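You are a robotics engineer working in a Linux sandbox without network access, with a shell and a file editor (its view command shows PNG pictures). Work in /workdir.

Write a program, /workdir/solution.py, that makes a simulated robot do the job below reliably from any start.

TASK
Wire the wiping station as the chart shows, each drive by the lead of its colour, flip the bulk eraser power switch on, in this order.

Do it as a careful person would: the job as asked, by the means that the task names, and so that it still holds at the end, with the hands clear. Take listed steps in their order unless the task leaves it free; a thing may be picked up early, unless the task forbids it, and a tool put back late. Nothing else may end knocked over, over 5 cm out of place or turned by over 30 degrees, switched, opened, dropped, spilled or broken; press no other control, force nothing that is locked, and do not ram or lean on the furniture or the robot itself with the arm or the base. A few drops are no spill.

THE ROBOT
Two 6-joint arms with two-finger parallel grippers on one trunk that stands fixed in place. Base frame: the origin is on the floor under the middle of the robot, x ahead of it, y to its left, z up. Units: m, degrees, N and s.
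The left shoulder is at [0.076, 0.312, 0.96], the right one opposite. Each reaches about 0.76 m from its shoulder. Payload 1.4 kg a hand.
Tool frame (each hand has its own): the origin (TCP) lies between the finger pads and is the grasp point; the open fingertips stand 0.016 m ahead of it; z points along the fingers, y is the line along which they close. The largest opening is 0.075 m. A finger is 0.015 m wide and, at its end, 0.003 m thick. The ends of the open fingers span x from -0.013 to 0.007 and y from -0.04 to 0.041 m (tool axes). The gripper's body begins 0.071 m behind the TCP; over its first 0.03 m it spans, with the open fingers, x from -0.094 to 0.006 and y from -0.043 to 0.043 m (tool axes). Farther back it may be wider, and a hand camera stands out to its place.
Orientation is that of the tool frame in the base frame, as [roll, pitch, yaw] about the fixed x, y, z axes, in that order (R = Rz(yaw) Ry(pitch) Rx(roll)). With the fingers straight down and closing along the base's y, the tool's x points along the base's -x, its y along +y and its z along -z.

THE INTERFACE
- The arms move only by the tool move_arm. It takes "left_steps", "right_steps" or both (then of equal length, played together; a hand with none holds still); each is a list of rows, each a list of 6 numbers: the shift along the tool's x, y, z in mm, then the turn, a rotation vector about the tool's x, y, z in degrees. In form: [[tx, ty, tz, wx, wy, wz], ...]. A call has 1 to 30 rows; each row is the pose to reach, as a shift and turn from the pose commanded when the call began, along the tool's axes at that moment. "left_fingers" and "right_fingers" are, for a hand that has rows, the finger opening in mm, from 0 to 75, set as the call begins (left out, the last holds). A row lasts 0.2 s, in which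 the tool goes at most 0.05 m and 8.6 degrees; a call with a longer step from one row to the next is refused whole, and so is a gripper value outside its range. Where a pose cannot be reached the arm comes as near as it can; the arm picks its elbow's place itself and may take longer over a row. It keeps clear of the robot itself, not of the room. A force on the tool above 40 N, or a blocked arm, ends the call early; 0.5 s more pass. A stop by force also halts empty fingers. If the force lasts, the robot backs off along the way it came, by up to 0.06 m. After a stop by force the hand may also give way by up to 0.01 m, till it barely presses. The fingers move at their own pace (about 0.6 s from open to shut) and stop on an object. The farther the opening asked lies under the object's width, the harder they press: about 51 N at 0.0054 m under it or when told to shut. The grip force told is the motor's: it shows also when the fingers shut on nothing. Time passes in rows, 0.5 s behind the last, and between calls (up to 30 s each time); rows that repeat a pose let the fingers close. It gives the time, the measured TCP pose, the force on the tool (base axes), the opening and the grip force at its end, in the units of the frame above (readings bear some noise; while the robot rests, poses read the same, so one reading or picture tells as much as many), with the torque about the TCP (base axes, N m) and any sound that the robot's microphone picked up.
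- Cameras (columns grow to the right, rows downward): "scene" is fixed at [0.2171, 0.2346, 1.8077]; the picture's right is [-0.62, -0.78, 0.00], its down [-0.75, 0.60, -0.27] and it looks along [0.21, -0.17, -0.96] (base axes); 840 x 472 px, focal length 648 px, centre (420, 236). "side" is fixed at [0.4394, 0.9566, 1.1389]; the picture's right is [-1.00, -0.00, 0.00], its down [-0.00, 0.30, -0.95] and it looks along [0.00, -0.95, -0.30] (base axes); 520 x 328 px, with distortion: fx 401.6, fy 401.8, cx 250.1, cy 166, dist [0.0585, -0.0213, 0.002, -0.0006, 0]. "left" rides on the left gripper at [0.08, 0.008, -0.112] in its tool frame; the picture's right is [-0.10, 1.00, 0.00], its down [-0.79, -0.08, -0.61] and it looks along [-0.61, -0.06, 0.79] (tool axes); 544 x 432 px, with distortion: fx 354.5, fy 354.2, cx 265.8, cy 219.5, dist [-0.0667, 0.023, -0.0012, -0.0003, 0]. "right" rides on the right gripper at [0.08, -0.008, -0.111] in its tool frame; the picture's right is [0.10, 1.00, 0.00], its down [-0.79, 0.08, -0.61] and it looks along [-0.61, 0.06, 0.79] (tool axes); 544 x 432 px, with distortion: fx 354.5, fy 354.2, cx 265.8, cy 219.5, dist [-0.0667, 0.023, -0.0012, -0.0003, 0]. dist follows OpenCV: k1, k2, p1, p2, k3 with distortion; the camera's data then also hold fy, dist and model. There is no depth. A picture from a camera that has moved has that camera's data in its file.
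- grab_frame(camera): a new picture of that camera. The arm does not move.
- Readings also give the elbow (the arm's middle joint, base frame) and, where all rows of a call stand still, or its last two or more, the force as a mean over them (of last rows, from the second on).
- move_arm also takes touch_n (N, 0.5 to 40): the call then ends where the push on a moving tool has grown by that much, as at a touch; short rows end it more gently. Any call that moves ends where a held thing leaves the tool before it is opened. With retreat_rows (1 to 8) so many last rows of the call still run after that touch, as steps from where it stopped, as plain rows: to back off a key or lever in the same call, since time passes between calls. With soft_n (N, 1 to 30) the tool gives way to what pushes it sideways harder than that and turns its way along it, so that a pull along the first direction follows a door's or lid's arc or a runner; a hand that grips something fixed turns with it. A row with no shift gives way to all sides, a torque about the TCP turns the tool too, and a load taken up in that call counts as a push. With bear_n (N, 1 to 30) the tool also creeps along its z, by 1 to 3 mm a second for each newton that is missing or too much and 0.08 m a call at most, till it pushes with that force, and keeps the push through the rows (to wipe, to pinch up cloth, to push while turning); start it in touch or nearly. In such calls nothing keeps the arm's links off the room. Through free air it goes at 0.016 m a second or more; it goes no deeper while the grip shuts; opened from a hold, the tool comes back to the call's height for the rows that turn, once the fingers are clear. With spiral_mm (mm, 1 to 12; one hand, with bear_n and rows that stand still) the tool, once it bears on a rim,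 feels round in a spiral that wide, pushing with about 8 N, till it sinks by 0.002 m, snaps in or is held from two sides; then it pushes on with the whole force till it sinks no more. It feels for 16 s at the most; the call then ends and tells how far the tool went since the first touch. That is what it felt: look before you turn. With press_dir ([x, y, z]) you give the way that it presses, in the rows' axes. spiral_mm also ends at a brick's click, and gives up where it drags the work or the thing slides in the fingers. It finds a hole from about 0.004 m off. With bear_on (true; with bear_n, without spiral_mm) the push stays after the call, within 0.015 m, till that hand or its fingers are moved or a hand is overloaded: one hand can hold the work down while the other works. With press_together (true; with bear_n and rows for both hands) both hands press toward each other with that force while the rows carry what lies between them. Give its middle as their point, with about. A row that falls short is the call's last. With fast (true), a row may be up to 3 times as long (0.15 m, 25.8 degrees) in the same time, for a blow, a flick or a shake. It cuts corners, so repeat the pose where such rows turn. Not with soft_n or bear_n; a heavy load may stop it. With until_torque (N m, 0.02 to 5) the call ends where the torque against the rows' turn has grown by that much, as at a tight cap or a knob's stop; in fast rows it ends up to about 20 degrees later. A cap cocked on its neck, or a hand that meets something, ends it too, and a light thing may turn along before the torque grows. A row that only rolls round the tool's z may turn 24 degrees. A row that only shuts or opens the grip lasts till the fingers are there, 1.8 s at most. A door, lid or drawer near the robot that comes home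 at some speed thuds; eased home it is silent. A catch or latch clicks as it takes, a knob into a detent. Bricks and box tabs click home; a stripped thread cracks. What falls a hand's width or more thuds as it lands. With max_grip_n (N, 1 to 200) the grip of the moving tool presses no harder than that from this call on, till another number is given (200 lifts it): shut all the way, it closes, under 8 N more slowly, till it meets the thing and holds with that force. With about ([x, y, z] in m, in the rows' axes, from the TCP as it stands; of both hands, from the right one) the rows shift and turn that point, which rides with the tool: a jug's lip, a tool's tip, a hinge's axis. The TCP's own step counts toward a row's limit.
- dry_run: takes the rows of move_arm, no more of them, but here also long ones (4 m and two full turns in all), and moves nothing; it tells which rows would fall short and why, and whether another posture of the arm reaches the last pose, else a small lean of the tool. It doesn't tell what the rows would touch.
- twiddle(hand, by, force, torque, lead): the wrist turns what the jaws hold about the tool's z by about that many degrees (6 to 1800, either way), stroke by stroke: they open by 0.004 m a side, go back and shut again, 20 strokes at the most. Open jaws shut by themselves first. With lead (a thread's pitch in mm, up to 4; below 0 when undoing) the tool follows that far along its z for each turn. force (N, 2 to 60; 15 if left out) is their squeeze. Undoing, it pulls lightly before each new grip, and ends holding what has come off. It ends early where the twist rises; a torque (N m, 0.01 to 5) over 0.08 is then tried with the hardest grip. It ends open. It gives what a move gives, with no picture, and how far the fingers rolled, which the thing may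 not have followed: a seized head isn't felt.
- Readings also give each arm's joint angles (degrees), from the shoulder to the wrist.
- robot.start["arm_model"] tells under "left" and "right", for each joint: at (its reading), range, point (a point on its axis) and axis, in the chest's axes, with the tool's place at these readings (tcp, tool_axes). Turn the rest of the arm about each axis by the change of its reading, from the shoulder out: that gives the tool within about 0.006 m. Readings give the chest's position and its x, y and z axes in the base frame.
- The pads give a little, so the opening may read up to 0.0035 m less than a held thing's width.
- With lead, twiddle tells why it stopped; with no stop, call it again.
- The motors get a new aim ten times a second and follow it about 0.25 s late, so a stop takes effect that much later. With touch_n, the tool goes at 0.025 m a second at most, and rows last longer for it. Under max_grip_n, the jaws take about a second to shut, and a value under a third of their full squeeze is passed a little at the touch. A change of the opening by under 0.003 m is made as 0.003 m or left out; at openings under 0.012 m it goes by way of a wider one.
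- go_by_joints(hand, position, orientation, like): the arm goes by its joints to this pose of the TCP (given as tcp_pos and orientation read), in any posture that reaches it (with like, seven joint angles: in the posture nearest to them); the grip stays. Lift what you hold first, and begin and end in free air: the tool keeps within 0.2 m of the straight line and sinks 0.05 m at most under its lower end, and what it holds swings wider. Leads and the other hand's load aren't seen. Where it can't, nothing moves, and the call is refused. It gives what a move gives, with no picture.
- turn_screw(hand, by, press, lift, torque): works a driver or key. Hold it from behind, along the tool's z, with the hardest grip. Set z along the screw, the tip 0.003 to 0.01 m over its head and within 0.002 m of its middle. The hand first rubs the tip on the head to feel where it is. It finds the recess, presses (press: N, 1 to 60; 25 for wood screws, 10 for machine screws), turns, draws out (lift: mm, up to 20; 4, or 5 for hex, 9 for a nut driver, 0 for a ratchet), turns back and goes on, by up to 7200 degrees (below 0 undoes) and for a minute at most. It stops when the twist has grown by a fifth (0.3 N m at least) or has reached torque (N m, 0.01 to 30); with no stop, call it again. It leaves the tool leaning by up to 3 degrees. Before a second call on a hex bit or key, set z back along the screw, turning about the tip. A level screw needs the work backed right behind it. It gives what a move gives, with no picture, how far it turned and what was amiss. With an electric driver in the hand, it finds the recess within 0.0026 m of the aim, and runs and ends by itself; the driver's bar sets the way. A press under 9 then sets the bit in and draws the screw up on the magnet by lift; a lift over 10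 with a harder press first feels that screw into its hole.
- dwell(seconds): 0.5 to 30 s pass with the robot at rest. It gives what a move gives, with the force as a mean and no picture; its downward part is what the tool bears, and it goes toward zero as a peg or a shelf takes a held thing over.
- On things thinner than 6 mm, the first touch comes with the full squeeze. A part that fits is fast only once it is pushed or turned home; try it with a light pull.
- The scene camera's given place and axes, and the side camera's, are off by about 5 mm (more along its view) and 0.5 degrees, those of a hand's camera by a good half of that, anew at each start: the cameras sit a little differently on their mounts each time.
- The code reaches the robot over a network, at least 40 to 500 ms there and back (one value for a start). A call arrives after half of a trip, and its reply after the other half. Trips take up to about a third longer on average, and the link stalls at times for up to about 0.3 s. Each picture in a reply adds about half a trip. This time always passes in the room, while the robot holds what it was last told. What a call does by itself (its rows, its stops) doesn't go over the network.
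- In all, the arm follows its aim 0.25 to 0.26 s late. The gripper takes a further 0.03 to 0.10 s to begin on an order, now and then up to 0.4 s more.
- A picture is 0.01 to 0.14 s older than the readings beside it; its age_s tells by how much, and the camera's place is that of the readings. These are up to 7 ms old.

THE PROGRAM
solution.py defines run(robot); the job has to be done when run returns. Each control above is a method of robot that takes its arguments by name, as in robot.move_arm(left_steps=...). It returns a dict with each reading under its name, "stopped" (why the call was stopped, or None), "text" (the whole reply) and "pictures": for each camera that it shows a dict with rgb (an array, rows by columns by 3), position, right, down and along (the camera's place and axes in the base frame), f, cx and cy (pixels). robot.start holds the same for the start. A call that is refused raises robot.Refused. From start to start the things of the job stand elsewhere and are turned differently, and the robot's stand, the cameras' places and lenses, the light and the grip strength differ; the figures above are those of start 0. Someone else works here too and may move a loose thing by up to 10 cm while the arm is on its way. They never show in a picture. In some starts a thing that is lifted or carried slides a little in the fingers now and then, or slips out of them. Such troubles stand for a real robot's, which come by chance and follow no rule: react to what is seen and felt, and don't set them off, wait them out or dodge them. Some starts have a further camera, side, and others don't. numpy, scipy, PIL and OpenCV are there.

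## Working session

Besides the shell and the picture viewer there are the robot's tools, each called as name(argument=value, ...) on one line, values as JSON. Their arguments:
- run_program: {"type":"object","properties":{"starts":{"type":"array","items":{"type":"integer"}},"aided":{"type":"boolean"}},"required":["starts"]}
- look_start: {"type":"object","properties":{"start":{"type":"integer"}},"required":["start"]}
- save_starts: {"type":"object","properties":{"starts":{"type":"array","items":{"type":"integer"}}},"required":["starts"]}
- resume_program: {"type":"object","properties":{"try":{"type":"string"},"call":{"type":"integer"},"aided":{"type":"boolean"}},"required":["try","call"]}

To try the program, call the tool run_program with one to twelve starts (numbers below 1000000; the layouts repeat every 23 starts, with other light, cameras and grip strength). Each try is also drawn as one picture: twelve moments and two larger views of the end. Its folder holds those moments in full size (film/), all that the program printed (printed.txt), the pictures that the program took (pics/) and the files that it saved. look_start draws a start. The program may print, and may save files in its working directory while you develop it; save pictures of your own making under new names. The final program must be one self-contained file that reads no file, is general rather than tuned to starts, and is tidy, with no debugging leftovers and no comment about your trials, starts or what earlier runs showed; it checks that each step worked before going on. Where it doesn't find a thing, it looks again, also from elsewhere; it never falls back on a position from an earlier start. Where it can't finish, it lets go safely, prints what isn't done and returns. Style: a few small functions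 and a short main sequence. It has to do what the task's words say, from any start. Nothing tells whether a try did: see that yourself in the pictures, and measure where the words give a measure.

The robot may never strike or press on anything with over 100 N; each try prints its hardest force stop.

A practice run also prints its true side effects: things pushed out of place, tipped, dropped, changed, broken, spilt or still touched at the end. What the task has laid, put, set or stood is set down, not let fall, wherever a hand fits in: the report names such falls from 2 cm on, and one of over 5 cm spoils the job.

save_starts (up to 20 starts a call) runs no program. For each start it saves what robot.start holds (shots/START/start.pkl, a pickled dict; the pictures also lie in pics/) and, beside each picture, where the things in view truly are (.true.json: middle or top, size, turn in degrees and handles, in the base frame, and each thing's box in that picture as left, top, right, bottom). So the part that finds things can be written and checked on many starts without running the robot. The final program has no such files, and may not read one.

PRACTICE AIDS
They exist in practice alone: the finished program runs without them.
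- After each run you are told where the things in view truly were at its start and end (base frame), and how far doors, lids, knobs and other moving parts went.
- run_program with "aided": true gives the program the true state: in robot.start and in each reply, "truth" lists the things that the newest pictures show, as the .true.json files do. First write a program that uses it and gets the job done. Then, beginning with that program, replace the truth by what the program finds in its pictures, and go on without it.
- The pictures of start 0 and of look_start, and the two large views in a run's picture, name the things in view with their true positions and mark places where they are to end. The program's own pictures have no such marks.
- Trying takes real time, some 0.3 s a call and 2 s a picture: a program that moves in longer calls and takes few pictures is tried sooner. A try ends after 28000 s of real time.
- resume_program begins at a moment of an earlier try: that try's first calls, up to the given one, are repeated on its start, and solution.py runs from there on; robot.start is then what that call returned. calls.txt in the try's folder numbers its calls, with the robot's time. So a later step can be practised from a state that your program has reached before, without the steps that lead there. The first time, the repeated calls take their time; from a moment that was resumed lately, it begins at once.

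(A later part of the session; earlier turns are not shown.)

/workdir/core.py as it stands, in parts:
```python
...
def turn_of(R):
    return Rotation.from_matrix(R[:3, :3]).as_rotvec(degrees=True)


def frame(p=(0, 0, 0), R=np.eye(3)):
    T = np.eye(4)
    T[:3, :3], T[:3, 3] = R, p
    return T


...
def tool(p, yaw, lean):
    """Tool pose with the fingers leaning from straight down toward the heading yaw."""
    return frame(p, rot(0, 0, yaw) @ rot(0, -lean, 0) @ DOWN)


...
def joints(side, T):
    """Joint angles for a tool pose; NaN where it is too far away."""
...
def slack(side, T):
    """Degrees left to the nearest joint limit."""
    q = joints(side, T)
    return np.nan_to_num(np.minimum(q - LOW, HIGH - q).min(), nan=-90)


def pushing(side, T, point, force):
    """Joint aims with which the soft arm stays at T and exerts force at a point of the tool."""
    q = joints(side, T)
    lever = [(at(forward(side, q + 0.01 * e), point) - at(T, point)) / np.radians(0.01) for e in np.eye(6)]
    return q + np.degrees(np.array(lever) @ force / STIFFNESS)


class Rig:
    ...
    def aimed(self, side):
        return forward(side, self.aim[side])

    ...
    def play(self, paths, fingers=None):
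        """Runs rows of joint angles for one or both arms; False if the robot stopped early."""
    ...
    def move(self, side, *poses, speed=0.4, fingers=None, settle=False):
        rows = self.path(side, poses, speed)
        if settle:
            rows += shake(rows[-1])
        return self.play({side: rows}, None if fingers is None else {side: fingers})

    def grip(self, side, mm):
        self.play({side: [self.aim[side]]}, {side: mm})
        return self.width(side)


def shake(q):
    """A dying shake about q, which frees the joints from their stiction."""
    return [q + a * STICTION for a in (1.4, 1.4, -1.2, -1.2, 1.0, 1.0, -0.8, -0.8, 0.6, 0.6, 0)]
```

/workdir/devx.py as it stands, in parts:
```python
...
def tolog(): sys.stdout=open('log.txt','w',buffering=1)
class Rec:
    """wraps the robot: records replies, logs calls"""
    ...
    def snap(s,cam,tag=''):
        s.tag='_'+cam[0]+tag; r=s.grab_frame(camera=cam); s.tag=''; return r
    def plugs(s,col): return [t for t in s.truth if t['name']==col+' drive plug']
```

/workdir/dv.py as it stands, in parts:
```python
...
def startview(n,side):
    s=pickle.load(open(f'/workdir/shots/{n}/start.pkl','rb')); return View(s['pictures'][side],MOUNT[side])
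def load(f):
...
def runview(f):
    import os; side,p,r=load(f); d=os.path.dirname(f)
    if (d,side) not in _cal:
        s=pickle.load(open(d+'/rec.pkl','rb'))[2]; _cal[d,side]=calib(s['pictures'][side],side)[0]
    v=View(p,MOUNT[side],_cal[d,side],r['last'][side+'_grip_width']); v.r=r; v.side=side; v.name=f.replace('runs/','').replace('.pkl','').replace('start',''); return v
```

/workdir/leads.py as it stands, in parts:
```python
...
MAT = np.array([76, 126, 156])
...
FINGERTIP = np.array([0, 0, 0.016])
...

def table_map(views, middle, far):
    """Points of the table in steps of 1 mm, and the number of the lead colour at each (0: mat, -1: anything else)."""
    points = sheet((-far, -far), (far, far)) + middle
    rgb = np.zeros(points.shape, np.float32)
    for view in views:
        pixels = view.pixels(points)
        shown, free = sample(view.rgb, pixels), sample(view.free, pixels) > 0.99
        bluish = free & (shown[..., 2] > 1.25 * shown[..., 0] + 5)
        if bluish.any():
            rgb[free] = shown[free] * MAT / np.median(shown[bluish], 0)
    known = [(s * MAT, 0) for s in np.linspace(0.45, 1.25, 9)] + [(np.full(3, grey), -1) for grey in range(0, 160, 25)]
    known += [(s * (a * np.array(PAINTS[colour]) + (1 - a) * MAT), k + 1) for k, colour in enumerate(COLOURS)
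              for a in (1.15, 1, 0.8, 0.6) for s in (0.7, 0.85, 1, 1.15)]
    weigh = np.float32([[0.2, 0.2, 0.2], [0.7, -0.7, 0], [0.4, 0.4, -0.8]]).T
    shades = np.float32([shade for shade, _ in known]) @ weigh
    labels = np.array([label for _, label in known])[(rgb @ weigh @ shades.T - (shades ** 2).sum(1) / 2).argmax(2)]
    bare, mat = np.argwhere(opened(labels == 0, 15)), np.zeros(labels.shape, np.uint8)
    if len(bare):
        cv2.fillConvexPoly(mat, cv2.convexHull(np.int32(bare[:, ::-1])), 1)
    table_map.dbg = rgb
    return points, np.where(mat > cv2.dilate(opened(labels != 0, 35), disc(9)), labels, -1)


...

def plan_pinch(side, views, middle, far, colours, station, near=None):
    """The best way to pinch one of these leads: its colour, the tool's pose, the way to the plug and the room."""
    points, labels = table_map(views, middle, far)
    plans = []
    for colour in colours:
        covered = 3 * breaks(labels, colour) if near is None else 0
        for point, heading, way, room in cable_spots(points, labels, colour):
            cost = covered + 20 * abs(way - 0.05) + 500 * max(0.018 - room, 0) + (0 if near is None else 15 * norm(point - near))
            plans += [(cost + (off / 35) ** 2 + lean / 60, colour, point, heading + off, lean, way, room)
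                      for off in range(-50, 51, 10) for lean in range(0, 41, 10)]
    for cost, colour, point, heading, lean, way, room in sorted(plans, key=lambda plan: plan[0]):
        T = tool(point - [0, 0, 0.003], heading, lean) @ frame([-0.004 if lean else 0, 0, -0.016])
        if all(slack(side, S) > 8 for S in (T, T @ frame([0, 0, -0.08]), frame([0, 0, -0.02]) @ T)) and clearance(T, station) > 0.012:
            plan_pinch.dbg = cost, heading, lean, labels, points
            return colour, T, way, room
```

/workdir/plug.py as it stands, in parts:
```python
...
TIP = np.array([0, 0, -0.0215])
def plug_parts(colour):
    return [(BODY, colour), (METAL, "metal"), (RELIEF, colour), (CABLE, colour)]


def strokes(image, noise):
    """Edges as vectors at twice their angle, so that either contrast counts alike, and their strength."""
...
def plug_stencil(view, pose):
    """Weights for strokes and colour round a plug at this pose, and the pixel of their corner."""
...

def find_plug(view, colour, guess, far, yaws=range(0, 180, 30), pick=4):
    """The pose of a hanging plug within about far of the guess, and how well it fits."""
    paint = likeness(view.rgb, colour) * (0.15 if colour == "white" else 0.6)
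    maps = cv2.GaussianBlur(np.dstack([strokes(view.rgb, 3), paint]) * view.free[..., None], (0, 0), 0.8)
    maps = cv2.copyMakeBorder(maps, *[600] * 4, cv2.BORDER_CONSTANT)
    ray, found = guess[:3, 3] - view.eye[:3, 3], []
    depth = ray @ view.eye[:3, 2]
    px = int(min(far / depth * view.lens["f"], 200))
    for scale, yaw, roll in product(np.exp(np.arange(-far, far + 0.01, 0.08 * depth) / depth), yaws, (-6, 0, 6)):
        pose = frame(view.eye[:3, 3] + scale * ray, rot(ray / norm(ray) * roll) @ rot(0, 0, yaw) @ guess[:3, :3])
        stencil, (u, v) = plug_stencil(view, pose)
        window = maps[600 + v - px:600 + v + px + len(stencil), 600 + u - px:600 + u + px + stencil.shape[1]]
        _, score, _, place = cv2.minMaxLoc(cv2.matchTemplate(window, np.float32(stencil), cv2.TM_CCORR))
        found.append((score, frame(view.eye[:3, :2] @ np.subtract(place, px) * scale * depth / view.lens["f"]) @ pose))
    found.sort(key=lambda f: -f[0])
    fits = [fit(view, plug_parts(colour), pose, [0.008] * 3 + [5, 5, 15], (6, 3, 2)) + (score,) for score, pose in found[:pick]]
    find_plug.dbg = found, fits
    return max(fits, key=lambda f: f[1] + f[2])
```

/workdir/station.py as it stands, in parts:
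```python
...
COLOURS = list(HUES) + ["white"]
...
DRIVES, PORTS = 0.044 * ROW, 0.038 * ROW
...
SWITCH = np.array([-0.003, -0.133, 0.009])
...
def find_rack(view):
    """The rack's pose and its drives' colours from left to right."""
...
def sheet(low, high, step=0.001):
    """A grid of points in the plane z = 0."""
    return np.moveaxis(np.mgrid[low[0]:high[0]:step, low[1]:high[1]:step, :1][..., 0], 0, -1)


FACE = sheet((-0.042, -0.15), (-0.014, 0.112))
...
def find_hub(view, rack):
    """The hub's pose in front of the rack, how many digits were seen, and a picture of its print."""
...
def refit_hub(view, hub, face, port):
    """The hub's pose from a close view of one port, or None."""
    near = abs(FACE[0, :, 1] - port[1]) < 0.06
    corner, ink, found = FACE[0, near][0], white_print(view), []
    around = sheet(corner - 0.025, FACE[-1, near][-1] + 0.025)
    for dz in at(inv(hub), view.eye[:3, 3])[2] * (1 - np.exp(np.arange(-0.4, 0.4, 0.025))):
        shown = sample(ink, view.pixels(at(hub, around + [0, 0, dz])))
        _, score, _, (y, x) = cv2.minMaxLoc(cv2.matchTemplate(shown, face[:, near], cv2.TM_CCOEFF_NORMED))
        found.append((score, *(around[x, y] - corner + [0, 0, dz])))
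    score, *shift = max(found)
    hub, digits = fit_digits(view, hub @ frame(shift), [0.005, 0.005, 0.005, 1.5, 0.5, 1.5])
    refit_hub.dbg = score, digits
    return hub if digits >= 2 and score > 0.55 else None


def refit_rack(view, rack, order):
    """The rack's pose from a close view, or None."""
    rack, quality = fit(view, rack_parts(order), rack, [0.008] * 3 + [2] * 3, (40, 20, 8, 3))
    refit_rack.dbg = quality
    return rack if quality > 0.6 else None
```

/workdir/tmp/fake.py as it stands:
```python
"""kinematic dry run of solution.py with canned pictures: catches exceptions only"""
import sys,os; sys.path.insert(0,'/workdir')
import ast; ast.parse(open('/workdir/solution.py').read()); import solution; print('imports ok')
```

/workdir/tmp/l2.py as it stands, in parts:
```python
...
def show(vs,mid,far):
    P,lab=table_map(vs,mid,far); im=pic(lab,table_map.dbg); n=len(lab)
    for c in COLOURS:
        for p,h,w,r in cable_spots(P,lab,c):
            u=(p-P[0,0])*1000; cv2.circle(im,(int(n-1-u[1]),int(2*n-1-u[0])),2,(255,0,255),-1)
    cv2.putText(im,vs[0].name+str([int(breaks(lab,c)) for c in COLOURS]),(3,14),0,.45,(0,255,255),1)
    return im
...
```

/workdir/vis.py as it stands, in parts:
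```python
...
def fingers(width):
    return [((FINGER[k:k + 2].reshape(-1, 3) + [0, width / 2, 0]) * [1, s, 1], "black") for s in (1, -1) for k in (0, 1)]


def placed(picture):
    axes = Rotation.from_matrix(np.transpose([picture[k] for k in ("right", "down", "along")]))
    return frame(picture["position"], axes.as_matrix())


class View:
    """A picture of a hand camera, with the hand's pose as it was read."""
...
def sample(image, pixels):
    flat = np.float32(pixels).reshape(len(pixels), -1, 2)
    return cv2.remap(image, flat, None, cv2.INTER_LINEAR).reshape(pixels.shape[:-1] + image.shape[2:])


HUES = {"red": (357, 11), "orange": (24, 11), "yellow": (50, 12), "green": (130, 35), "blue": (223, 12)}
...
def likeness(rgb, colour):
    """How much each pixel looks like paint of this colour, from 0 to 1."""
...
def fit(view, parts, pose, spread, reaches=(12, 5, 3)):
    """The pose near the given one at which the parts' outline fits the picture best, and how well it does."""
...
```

```bash
cd /workdir && python3 - <<'E'
s=open('station.py').read()
s=s.replace("around = sheet(corner - 0.025, FACE[-1, near][-1] + 0.025)","around = sheet(corner - [0.025, 0.04, 0], FACE[-1, near][-1] + [0.025, 0.04, 0])")
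open('station.py','w').write(s)

s=open('leads.py').read()
a=s.index("def table_map"); b=s.index("    known = [(s * MAT")
s=s[:a]+'''def table_map(view, middle, far):
    """Points of the table in steps of 1 mm, and the number of the lead colour at each (0: mat, -1: anything else)."""
    points = sheet((-far, -far), (far, far)) + middle
    pixels = view.pixels(points)
    rgb = sample(view.rgb, pixels) * (sample(view.free, pixels) > 0.99)[..., None]
    rgb *= MAT / np.median(np.r_[rgb[rgb[..., 2] > 1.25 * rgb[..., 0] + 5], [MAT]], 0)
'''+s[b:]
s=s.replace("def plan_pinch(side, views,","def plan_pinch(side, view,").replace("table_map(views, middle, far)","table_map(view, middle, far)")
open('leads.py','w').write(s)

s=open('plug.py').read()
a=s.index("def find_plug")
s=s[:a]+'''def find_plug(view, colour, guess, far, turns, spread):
    """The pose of a plug within about far of the guess, turned about as one of the turns, and how well it fits."""
    paint = likeness(view.rgb, colour) * (0.15 if colour == "white" else 0.6)
    maps = cv2.GaussianBlur(np.dstack([strokes(view.rgb, 3), paint]) * view.free[..., None], (0, 0), 0.8)
    maps = cv2.copyMakeBorder(maps, *[600] * 4, cv2.BORDER_CONSTANT)
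    ray, found = guess[:3, 3] - view.eye[:3, 3], []
    depth = ray @ view.eye[:3, 2]
    px, sizes = int(min(far / depth * view.lens["f"], 200)), int(far / depth / 0.08)
    for scale, turn in product(1.08 ** np.arange(-sizes, sizes + 1), turns):
        pose = frame(view.eye[:3, 3] + scale * ray, guess[:3, :3] @ turn)
        stencil, (u, v) = plug_stencil(view, pose)
        window = maps[600 + v - px:600 + v + px + len(stencil), 600 + u - px:600 + u + px + stencil.shape[1]]
        _, score, _, place = cv2.minMaxLoc(cv2.matchTemplate(window, np.float32(stencil), cv2.TM_CCORR))
        found.append((score, frame(view.eye[:3, :2] @ np.subtract(place, px) * scale * depth / view.lens["f"]) @ pose))
    found.sort(key=lambda f: -f[0])
    fits = [fit(view, plug_parts(colour), pose, spread, (6, 3, 2)) + (score,) for score, pose in found[:3]]
    pose, quality, score = max(fits, key=lambda f: f[1] + f[2])
    find_plug.dbg = quality, score
    return pose, quality + score
'''
open('plug.py','w').write(s)
E
cat > chart.py <<'E'
from station import *


def chart_icons(view):
    """For each colour but white, the middle and the size of its largest patch on white paper."""
    board = sheet((-0.45, -0.4), (0, 0.55), 0.0015)[..., [2, 1, 0]] * [1, 1, -1] + [0.8, 0, 0.68]
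    pixels = view.pixels(board)
    rgb, free = sample(view.rgb, pixels), sample(view.free, pixels)
    paper, icons = likeness(rgb, "white") * free, {}
    for colour in HUES:
        count, numbers, sizes, middles = cv2.connectedComponentsWithStats(np.uint8(likeness(rgb, colour) * free > 0.5))
        for number in sorted(range(1, count), key=lambda k: sizes[k, 4])[-6:]:
            grown = [cv2.dilate(np.uint8(numbers == number), np.ones((k, k))) for k in (5, 9)]
            if sizes[number, 4] > 200 and sizes[number, 2] > 1.3 * sizes[number, 3] and paper[grown[1] > grown[0]].mean() > 0.7:
                icons[colour] = middles[number]
    chart_icons.dbg = rgb, icons
    return icons, rgb.max(2)


def read_chart(view):
    """The colours of ports 1 to 6, or None. White has a gap in the column, or the end that is not under the title."""
    icons, light = chart_icons(view)
    if len(icons) < 5:
        return None
    order = sorted(icons, key=lambda colour: icons[colour][1])
    steps = np.diff([icons[colour] for colour in order], axis=0)
    step = np.median(steps, 0)
    wide = steps[:, 1] > 1.5 * step[1]
    if wide.sum() > 1 or norm(steps / (1 + wide[:, None]) - step, axis=1).max() > 0.4 * step[1]:
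        return None
    above = cv2.getRectSubPix(light, (int(2 * step[1]), int(0.8 * step[1])), tuple(icons[order[0]] - 1.1 * step))
    printed = (above < 0.6 * np.percentile(above, 90)).mean() > 0.06
    read_chart.dbg = (above < 0.6 * np.percentile(above, 90)).mean()
    order.insert(wide.argmax() + 1 if wide.any() else 5 * printed, "white")
    return order
E
cat > job.py <<'E'
from plug import *
from leads import *
from chart import *

GRIP = np.array([-0.0065, 0, 0.011])
LEAN = 54
HANG = np.array([0.39, 0.03, 0])


def up(T, dz):
    return frame([0, 0, dz]) @ T


def heading_of(T):
    return np.degrees(np.arctan2(-T[0, 1], T[1, 1]))


def grasp(point, heading, back=0.0, rise=0.0, lean=LEAN):
    """The tool's pose for holding an upright plug at this point, or back from there and above."""
    return tool(point + rot(0, 0, heading) @ [-back, 0, rise], heading, lean) @ frame(-GRIP)


HELD = inv(grasp(np.zeros(3), 0))


class Arms(Rig):
    """The rig with its hand cameras, calibrated on the fingers."""

    def __init__(self, robot):
        self.state, self.mount, self.error = robot.start, {}, {}
        for side in SIDES:
            picture = robot.start["pictures"][side]
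            self.mount[side] = inv(self.pose(side)) @ placed(picture)
            view = View(picture, self.mount[side])
            view.free[330:] = 0
            seen, _ = fit(view, fingers(self.width(side)), view.hand, [0.003, 0.003, 0.004, 0.3, 0.3, 0.3], (25, 8, 3))
            self.error[side] = inv(view.hand) @ seen
        super().__init__(robot)

    def look(self, side, tag=""):
        picture = self.robot.snap(side, tag)["pictures"][side]
        return View(picture, self.mount[side], self.error[side], self.width(side))

    def look_past_fingers(self, side, T, tag=""):
        """One view from T, put together from a picture with shut and one with open fingers."""
        self.play({side: self.path(side, [T]) + [joints(side, T)] * 2}, {side: 0})
        shut = self.look(side, tag + "A")
        self.grip(side, 75)
        view = self.look(side, tag + "B")
        both, fill = shut.free * view.free > 0, shut.free > view.free
        view.rgb[fill], view.free[fill] = shut.rgb[fill] * view.rgb[both].mean(0) / shut.rgb[both].mean(0), 1
        return view

    def together(self, poses, speed=0.3, fingers=None):
        """Moves both arms through their poses in the same time."""
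        paths = {side: np.array(self.path(side, poses[side], speed)) for side in poses}
        count = max(map(len, paths.values()))
        for side, path in paths.items():
            rows = np.r_[[self.aim[side]], path]
            paths[side] = list(np.array([np.interp(np.linspace(0, len(path), count + 1)[1:], range(len(rows)), q) for q in rows.T]).T)
        return self.play(paths, fingers)


def home(side):
    return tool([0.3, 0.28 * SIGN[side], 1.04], 0, 30)


def leave_start(arms):
    rise = {side: tool([0.25, arms.pose(side)[1, 3], 1.13], 15 * SIGN[side], 55) for side in SIDES}
    arms.together({side: [rise[side], up(home(side), 0.06)] * int(abs(rise[side][1, 3]) > 0.5) + [home(side)] for side in SIDES}, 0.4)


class Station:
    """The rack and the hub as each arm reads them, and what goes where."""

    def __init__(self):
        self.rack, self.hub, self.face, self.drives, self.ports = {}, {}, {}, None, None

    def survey(self, arms, side):
        for point in ((0.37, 0.04, 0.96), (0.35, 0.08, 0.97), (0.38, 0, 0.95)):
            view = arms.look_past_fingers(side, tool(point, 0, 22), "survey")
            rack, order, quality = find_rack(view)
            hub, digits, face = find_hub(view, rack)
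            print("survey", side, rack[:3, 3], turn_of(rack), order, quality, hub[:3, 3], turn_of(hub), digits)
            if quality > 0.7 and digits >= 5:
                self.rack[side], self.hub[side], self.face[side], self.drives = rack, hub, face, order
                break
        for y, yaw in ((0.05, 0), (0.15, -10), (-0.04, 10)):
            if not self.ports:
                self.ports = read_chart(arms.look_past_fingers(side, tool([0.43, y, 1.07], yaw, 40), "chart"))
                print("chart", self.ports)
        arms.move(side, home(side))

    def socket(self, side, colour, end):
        if end == "drive":
            return self.rack[side] @ frame(DRIVES[self.drives.index(colour)])
        return self.hub[side] @ frame(PORTS[self.ports.index(colour)])

    def refit(self, side, view, colour, end):
        """Corrects the rack's or the hub's pose from a close view; False if it does not show."""
        if end == "drive":
            poses, seen = self.rack, refit_rack(view, self.rack[side], self.drives)
        else:
            poses, seen = self.hub, refit_hub(view, self.hub[side], self.face[side], PORTS[self.ports.index(colour)])
        if seen is not None:
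            poses[side] = seen
        print("   refit", end, refit_rack.dbg if end == "drive" else refit_hub.dbg)
        return seen is not None


def touch_table(arms, side, T):
    """Lowers the fingertips to T and on until they stop, and gives the height there."""
    last = np.inf
    for depth in np.arange(0.002, 0.045, 0.008):
        arms.move(side, up(T, -depth), speed=0.1)
        sunk, last = last - arms.pose(side)[2, 3], arms.pose(side)[2, 3]
        if sunk < 0.003:
            break
    return min(at(arms.pose(side), [[0.006, 0, 0.016], [-0.007, 0, 0.016]])[:, 2])


def pinch(arms, side, station, colours):
    """Takes a lead by its cable; gives its colour and the way to the nearer plug, or None."""
    s, height, obstacles = SIGN[side], station.hub[side][2, 3] - 0.029, (station.rack[side], station.hub[side])
    view = arms.look_past_fingers(side, tool([0.49, 0.04 + 0.35 * s, 0.93], -90 * s, -8), "over")
    plan = plan_pinch(side, view, [0.52, 0.04 + 0.23 * s, height + 0.003], 0.24, colours, obstacles)
    if not plan:
        return None
    colour, T, way, room = plan
    print("plan", colour, T[:3, 3], way, room, plan_pinch.dbg[:3])
    arms.move(side, up(T @ frame([0, 0, -0.08]), 0.02), T @ frame([0, 0, -0.08]))
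    view, near = arms.look(side, "hover"), at(T, FINGERTIP)
    for attempt in range(3):
        plan = plan_pinch(side, view, [*near[:2], height + 0.003], 0.14, [colour], obstacles, near)
        if not plan:
            return None
        colour, T, way, room = plan
        near, now = at(T, FINGERTIP), arms.pose(side)
        off = at(inv(now), near) - FINGERTIP
        print("plan", colour, T[:3, 3], way, room, plan_pinch.dbg[:3], "height", height, "off", off)
        if attempt and abs(off[1]) < min(0.3 * room, 0.007) and norm(off) < 0.015:
            break
        opening = float(np.clip(2000 * room - 12, 14, 28))
        arms.move(side, up(now, 0.02 * bool(attempt)), up(T, 0.025), fingers=opening, settle=room < 0.02)
        height = touch_table(arms, side, T)
    now = arms.pose(side)
    arms.play({side: [pushing(side, now, FINGERTIP, [0, 0, -3])]}, {side: 0})
    arms.move(side, up(now, 0.05), speed=0.15)
    arms.look(side, "up")
    print("pinched", arms.width(side))
    return (colour, way) if 0.0003 < arms.width(side) < 0.005 else None


def find_hanging(view, colour, guess, far):
    ray = (guess[:3, 3] - view.eye[:3, 3]) * [1, 1, 0]
    turns = [rot(ray / norm(ray) * roll) @ rot(0, 0, yaw) for roll in (-6, 0, 6) for yaw in range(0, 180, 30)]
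    return find_plug(view, colour, frame(guess[:3, 3]), far, turns, [0.008] * 3 + [5, 5, 15])


def find_held(view, colour, held):
    turns = [rot(0, pitch, 0) for pitch in (-7, 0, 7)]
    pose, quality = find_plug(view, colour, view.hand @ held, 0.012, turns, [0.005, 0.001, 0.004, 0.5, 4, 0.5])
    return inv(view.hand) @ pose, quality


def catch(arms, side, colour, point, heading):
    """Takes the plug that hangs near this point."""
    s, plug, far = SIGN[side], frame(point), 0.06
    arms.move(side, grasp(point, heading, 0.09, 0.07, 33), fingers=75)
    for step in range(10):
        seen, quality = find_hanging(arms.look(side, "hang"), colour, plug, far)
        wanted = (heading_of(seen) + 35 * s + 90) % 180 - 90 - 35 * s
        print("  hang", seen[:3, 3], round(wanted), np.round(find_plug.dbg, 2), arms.robot.near(colour, seen))
        if quality < 1.1:
            far = 0.06
            arms.move(side, grasp(plug[:3, 3], heading, 0.11, 0.07 - 0.02 * (step % 3), 33))
            continue
        steady = far < 0.06 and norm(seen[:3, 3] - plug[:3, 3]) < 0.005 and abs(wanted - heading) < 10
        plug, far, turn = seen, 0.02, np.linspace(heading, wanted, 2 + int(abs(wanted - heading) / 20))
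        heading = wanted
        if not steady:
            arms.move(side, *[grasp(plug[:3, 3], h, 0.06, 0.06, 40) for h in turn[1:-1]], grasp(plug[:3, 3], heading, 0.04, 0.06, 45))
            continue
        arms.move(side, grasp(plug[:3, 3], heading, 0, 0.002), fingers=50, speed=0.2, settle=True)
        width = arms.grip(side, 0)
        view = arms.look(side, "held")
        held, quality = find_held(view, colour, HELD)
        print("CAUGHT", width, (inv(HELD) @ held)[:3, 3] * 1000, turn_of(inv(HELD) @ held), np.round(find_plug.dbg, 2), arms.robot.near(colour, view.hand @ held))
        if 0.015 < width < 0.0164:
            return True
        arms.grip(side, 60)
        arms.move(side, grasp(plug[:3, 3], heading, 0.04, 0.06, 45), fingers=75)
    return False


def take_ends(arms, side, colour, way):
    """From a pinched cable to one plug in each hand."""
    other, s = OTHER[side], SIGN[side]
    place = lambda x, y, z, yaw, lean: tool(HANG + [x, y * s, z], yaw * s, lean)
    arms.together({side: [up(arms.aimed(side), 0.03), place(0.03, 0.22, 1.15, -35, 68), place(0, 0, 1.18, -45, 72)],
                   other: [grasp(HANG + [0, 0, 0.8 + way], 55 * s, 0.09, 0.07, 33)]}, 0.25)
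    if not catch(arms, other, colour, HANG + [0, 0, 0.8 + way], 55 * s):
        return False
    arms.together({side: [place(-0.02, 0.12, 1.08, -70, 62), place(-0.01, 0.07, 0.99, -80, 50)],
                   other: [place(-0.01, -0.05, 1.0, 70, 58), place(-0.01, -0.02, 1.15, 90, 66)]}, 0.2)
    arms.grip(side, 75)
    return catch(arms, side, colour, HANG + [0.02, 0, 0.88], -80 * s)


def plug_in(arms, side, station, colour, end):
    """Sets the held plug on its socket, draws it back into the mouth and pushes it home."""
    held, trim, want, force = HELD, np.array([0.003, 0, 0]), np.array([0.002, 0, 0]), 18

    def aim(offset, push=None):
        socket = station.socket(side, colour, end)
        T = socket @ frame(offset - TIP) @ inv(held)
        return T if push is None else pushing(side, T, at(held, TIP), socket[:3, :3] @ push)

    def measure(tag):
        nonlocal held
        view = arms.look(side, end + tag)
        found, (seen, quality) = station.refit(side, view, colour, end), find_held(view, colour, HELD)
        held = seen
        miss = at(inv(station.socket(side, colour, end)) @ view.hand @ held, TIP)
        change = inv(HELD) @ held
        print("  ", end, tag, "miss", (miss * 1000).round(1), "tip in hand", ((at(change, TIP) - TIP) * 1000).round(1), turn_of(change).round(1), np.round(find_plug.dbg, 2), arms.robot.near(colour, view.hand @ held))
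        return miss

    arms.move(side, aim([-0.04, 0, 0.08]), aim([-0.035, 0, 0.03]))
    measure("far")
    arms.move(side, aim([0.003, 0, 0.012]))
    measure("near")
    for attempt in range(8):
        hover = arms.path(side, [aim(want + trim + [0, 0, 0.006])], 0.15)
        arms.play({side: hover + shake(hover[-1]) + [aim(want + trim, [0, 0, -f]) for f in (0, 2, 4, 4)]})
        place = want + trim
        miss = measure("land")
        trim = trim - (miss - want) * [0.7, 0.8, 0]
        if miss[2] > -0.002 and (abs(miss[1]) > 0.0012 or abs(miss[0] - want[0]) > 0.0025):
            continue
        drag = [aim(place, [-f, 0, -4]) for f in (3, 5, 7, 9, 11, 13, 13)]
        place = place - [0.004, 0, 0]
        arms.play({side: drag + [aim(place, [0, 0, -f]) for f in (4, 6, 8, 9, 9, force, force, force, force, force / 2, 0)]})
        snapped = "snap" in arms.heard
        miss = measure("push")
        print("PUSH", end, attempt, arms.heard)
        while not snapped and miss[2] < -0.003 and force < 35:
            force += 6
            arms.play({side: [aim(miss * [1, 1, 0], [0, 0, -f]) for f in (force / 2, force, force, force, force / 2, 0)]})
            snapped = "snap" in arms.heard
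            miss = measure("more")
            print("MORE", force, arms.heard)
        if snapped:
            arms.play({side: [joints(side, arms.pose(side))]}, {side: 32})
            arms.move(side, aim([-0.035, 0, 0.002]), aim([-0.05, 0, 0.07]), speed=0.25)
            return True
        want = np.array([(0.002, 0.005, 0, 0.007)[(attempt + 1) % 4], 0, 0])
    return False


def connect(arms, station, colour):
    """With one plug in each hand: the drive's end first, then the hub's."""
    reach = lambda side, end: slack(side, station.socket(side, colour, end) @ frame([0, 0, 0.03]) @ inv(HELD))
    side = max(SIDES, key=lambda side: min(reach(side, "drive"), reach(OTHER[side], "hub")))
    other, s = OTHER[side], SIGN[side]
    drive = station.socket(side, colour, "drive")[:3, 3]
    ready = {k: grasp(HANG + [0.03, 0.09 * SIGN[k], 1.0], -30 * SIGN[k]) for k in SIDES}
    arms.together({side: [ready[side], grasp(drive + [-0.06, 0, 0.12], 0)],
                   other: [ready[other], grasp(drive + [-0.08, -0.17 * s, 0.12], 30 * s, lean=40)]}, 0.25)
    if not plug_in(arms, side, station, colour, "drive"):
        return False
    arms.move(side, home(side))
    if not plug_in(arms, other, station, colour, "hub"):
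        return False
    arms.move(other, home(other))
    return True


def switch_on(arms, station):
    side = "right"
    aim = lambda x, z=0.006: station.hub[side] @ tool(SWITCH + [x, 0, z], 0, 50) @ frame(-FINGERTIP)
    arms.move(side, aim(-0.05, 0.08), aim(-0.04, 0.02), fingers=0)
    view = arms.look(side, "switch")
    seen = refit_hub(view, station.hub[side], station.face[side], SWITCH + [0, 0.04, 0])
    print("switch", refit_hub.dbg)
    if seen is not None:
        station.hub[side] = seen
    arms.move(side, aim(-0.02), settle=True)
    arms.look(side, "switch")
    for x in (-0.01, 0, 0.008, 0.016, 0.024):
        arms.move(side, aim(x), speed=0.1)
        print("switch", x, at(inv(station.hub[side]) @ arms.pose(side), FINGERTIP) - SWITCH, arms.heard)
        arms.look(side, "switch")
    arms.move(side, aim(-0.04, 0.02))
    arms.look(side, "switch")
    arms.move(side, aim(-0.05, 0.08), home(side))
E
python3 - <<'E'
s=open('/workdir/devx.py').read()
s+='''    def near(s,col,T):
        P=s.plugs(col)
        if not P: return ''
        t=min(P,key=lambda t:np.linalg.norm(t['centre']-T[:3,3])); return f"TRUE {t['centre']} y{(t['yaw']-90+90)%180-90:.0f} t{t['tilt']}"
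'''
open('/workdir/devx.py','w').write(s)
E
cat > solution.py <<'E'
import sys
sys.path.insert(0,'/workdir')
from job import *
from devx import *
def run(robot):
    import os; n=int(os.getcwd().split('start')[-1])
    tolog(); rb=Rec(robot); arms=Arms(rb); leave_start(arms); st=Station()
    for side in SIDES: st.survey(arms,side)
    if not st.ports: st.ports='yellow blue red orange green white'.split()
    side=SIDES[n%2]
    got=pinch(arms,side,st,COLOURS)
    if got and take_ends(arms,side,*got) and connect(arms,st,got[0]):
        rb.snap('scene','done'); switch_on(arms,st)
E
python3 - <<'E'
import sys; sys.path.insert(0,'/workdir')
from dv import *
from job import *
for n in range(12):
  for h in 'lr':
    v=runview(glob.glob(f'runs/017_start{n}/p*_{h}chart.pkl')[0]); t=time.time(); r=read_chart(v); print(n,h,r,r and round(read_chart.dbg,2),list(chart_icons.dbg[1]),round(time.time()-t,2))
for side in SIDES:
    s=SIGN[side]; place = lambda x, y, z, yaw, lean: tool(HANG + [x, y * s, z], yaw * s, lean)
    print([round(slack(side,T)) for T in [tool([0.49, 0.04 + 0.35 * s, 0.93], -90 * s, -8),place(0.03, 0.22, 1.15, -35, 68), place(0, 0, 1.18, -45, 72),place(-0.02, 0.12, 1.08, -70, 62), place(-0.01, 0.07, 0.99, -80, 50)]+[tool([0.43, y, 1.07], yaw, 40) for y, yaw in ((0.05, 0), (0.15, -10), (-0.04, 10))]+[tool(p,0,22) for p in ((0.37, 0.04, 0.96), (0.35, 0.08, 0.97), (0.38, 0, 0.95))]],
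      [round(slack(OTHER[side],T)) for T in [place(-0.01, -0.05, 1.0, 70, 58), place(-0.01, -0.02, 1.15, 90, 66)]], [round(slack(side,grasp(np.array([.58,y,.845]) + [-0.08, 0.17 * s, 0.12], -30 * s, lean=40))) for y in (-.07,0,.08,.19)])
E
```

```text
0 l None None ['red', 'orange', 'yellow', 'green', 'blue'] 0.04
0 r None None ['red', 'orange', 'yellow', 'green', 'blue'] 0.03
1 l None None ['red', 'orange', 'yellow', 'green'] 0.04
1 r None None ['red', 'orange', 'green', 'blue'] 0.03
2 l None None ['red', 'orange', 'yellow', 'green', 'blue'] 0.03
2 r None None ['red', 'orange', 'green', 'blue'] 0.03
3 l None None ['red', 'orange', 'yellow', 'green', 'blue'] 0.03
3 r ['yellow', 'blue', 'red', 'orange', 'green', 'white'] 0.55 ['red', 'orange', 'yellow', 'green', 'blue'] 0.03
4 l None None ['red', 'orange', 'yellow', 'green', 'blue'] 0.03
4 r None None ['red', 'orange', 'yellow', 'green', 'blue'] 0.03
5 l None None ['red', 'orange', 'yellow', 'green', 'blue'] 0.03
5 r ['yellow', 'blue', 'red', 'orange', 'green', 'white'] 0.41 ['red', 'orange', 'yellow', 'green', 'blue'] 0.03
6 l None None ['red', 'orange', 'yellow', 'green', 'blue'] 0.03
6 r ['yellow', 'blue', 'red', 'orange', 'green', 'white'] 0.08 ['red', 'orange', 'yellow', 'green', 'blue'] 0.03
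7 l ['yellow', 'blue', 'red', 'orange', 'green', 'white'] 0.12 ['red', 'orange', 'yellow', 'green', 'blue'] 0.03
7 r None None ['red', 'orange', 'yellow', 'green', 'blue'] 0.03
8 l None None ['red', 'orange', 'yellow', 'green', 'blue'] 0.03
8 r None None ['red', 'orange', 'yellow', 'green', 'blue'] 0.03
9 l None None ['red', 'orange', 'yellow', 'green', 'blue'] 0.03
9 r None None ['red', 'orange', 'yellow', 'green', 'blue'] 0.03
10 l ['yellow', 'blue', 'red', 'orange', 'green', 'white'] 0.06 ['red', 'orange', 'yellow', 'green', 'blue'] 0.03
10 r ['yellow', 'blue', 'red', 'orange', 'green', 'white'] 0.09 ['red', 'orange', 'yellow', 'green', 'blue'] 0.03
11 l None None ['red', 'orange', 'yellow', 'green', 'blue'] 0.03
11 r None None ['red', 'orange', 'yellow', 'green', 'blue'] 0.03
[14, 50, 66, 36, 46, 26, 37, -90, 30, 31, 27] [56, 35] [58, 58, 56, 48]
[12, 61, 67, 45, 51, -90, -90, 31, 20, 10, 27] [48, 27] [56, 58, 58, 52]
```

```bash
cd /workdir && python3 - <<'E'
s=open('job.py').read()
s=s.replace("""        for y, yaw in ((0.05, 0), (0.15, -10), (-0.04, 10)):""","""        for y, yaw in np.array([(0.05, 0), (0.15, -10)]) * SIGN[side]:""")
open('job.py','w').write(s)
E
python3 tmp/fake.py
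```

```text
imports ok
```

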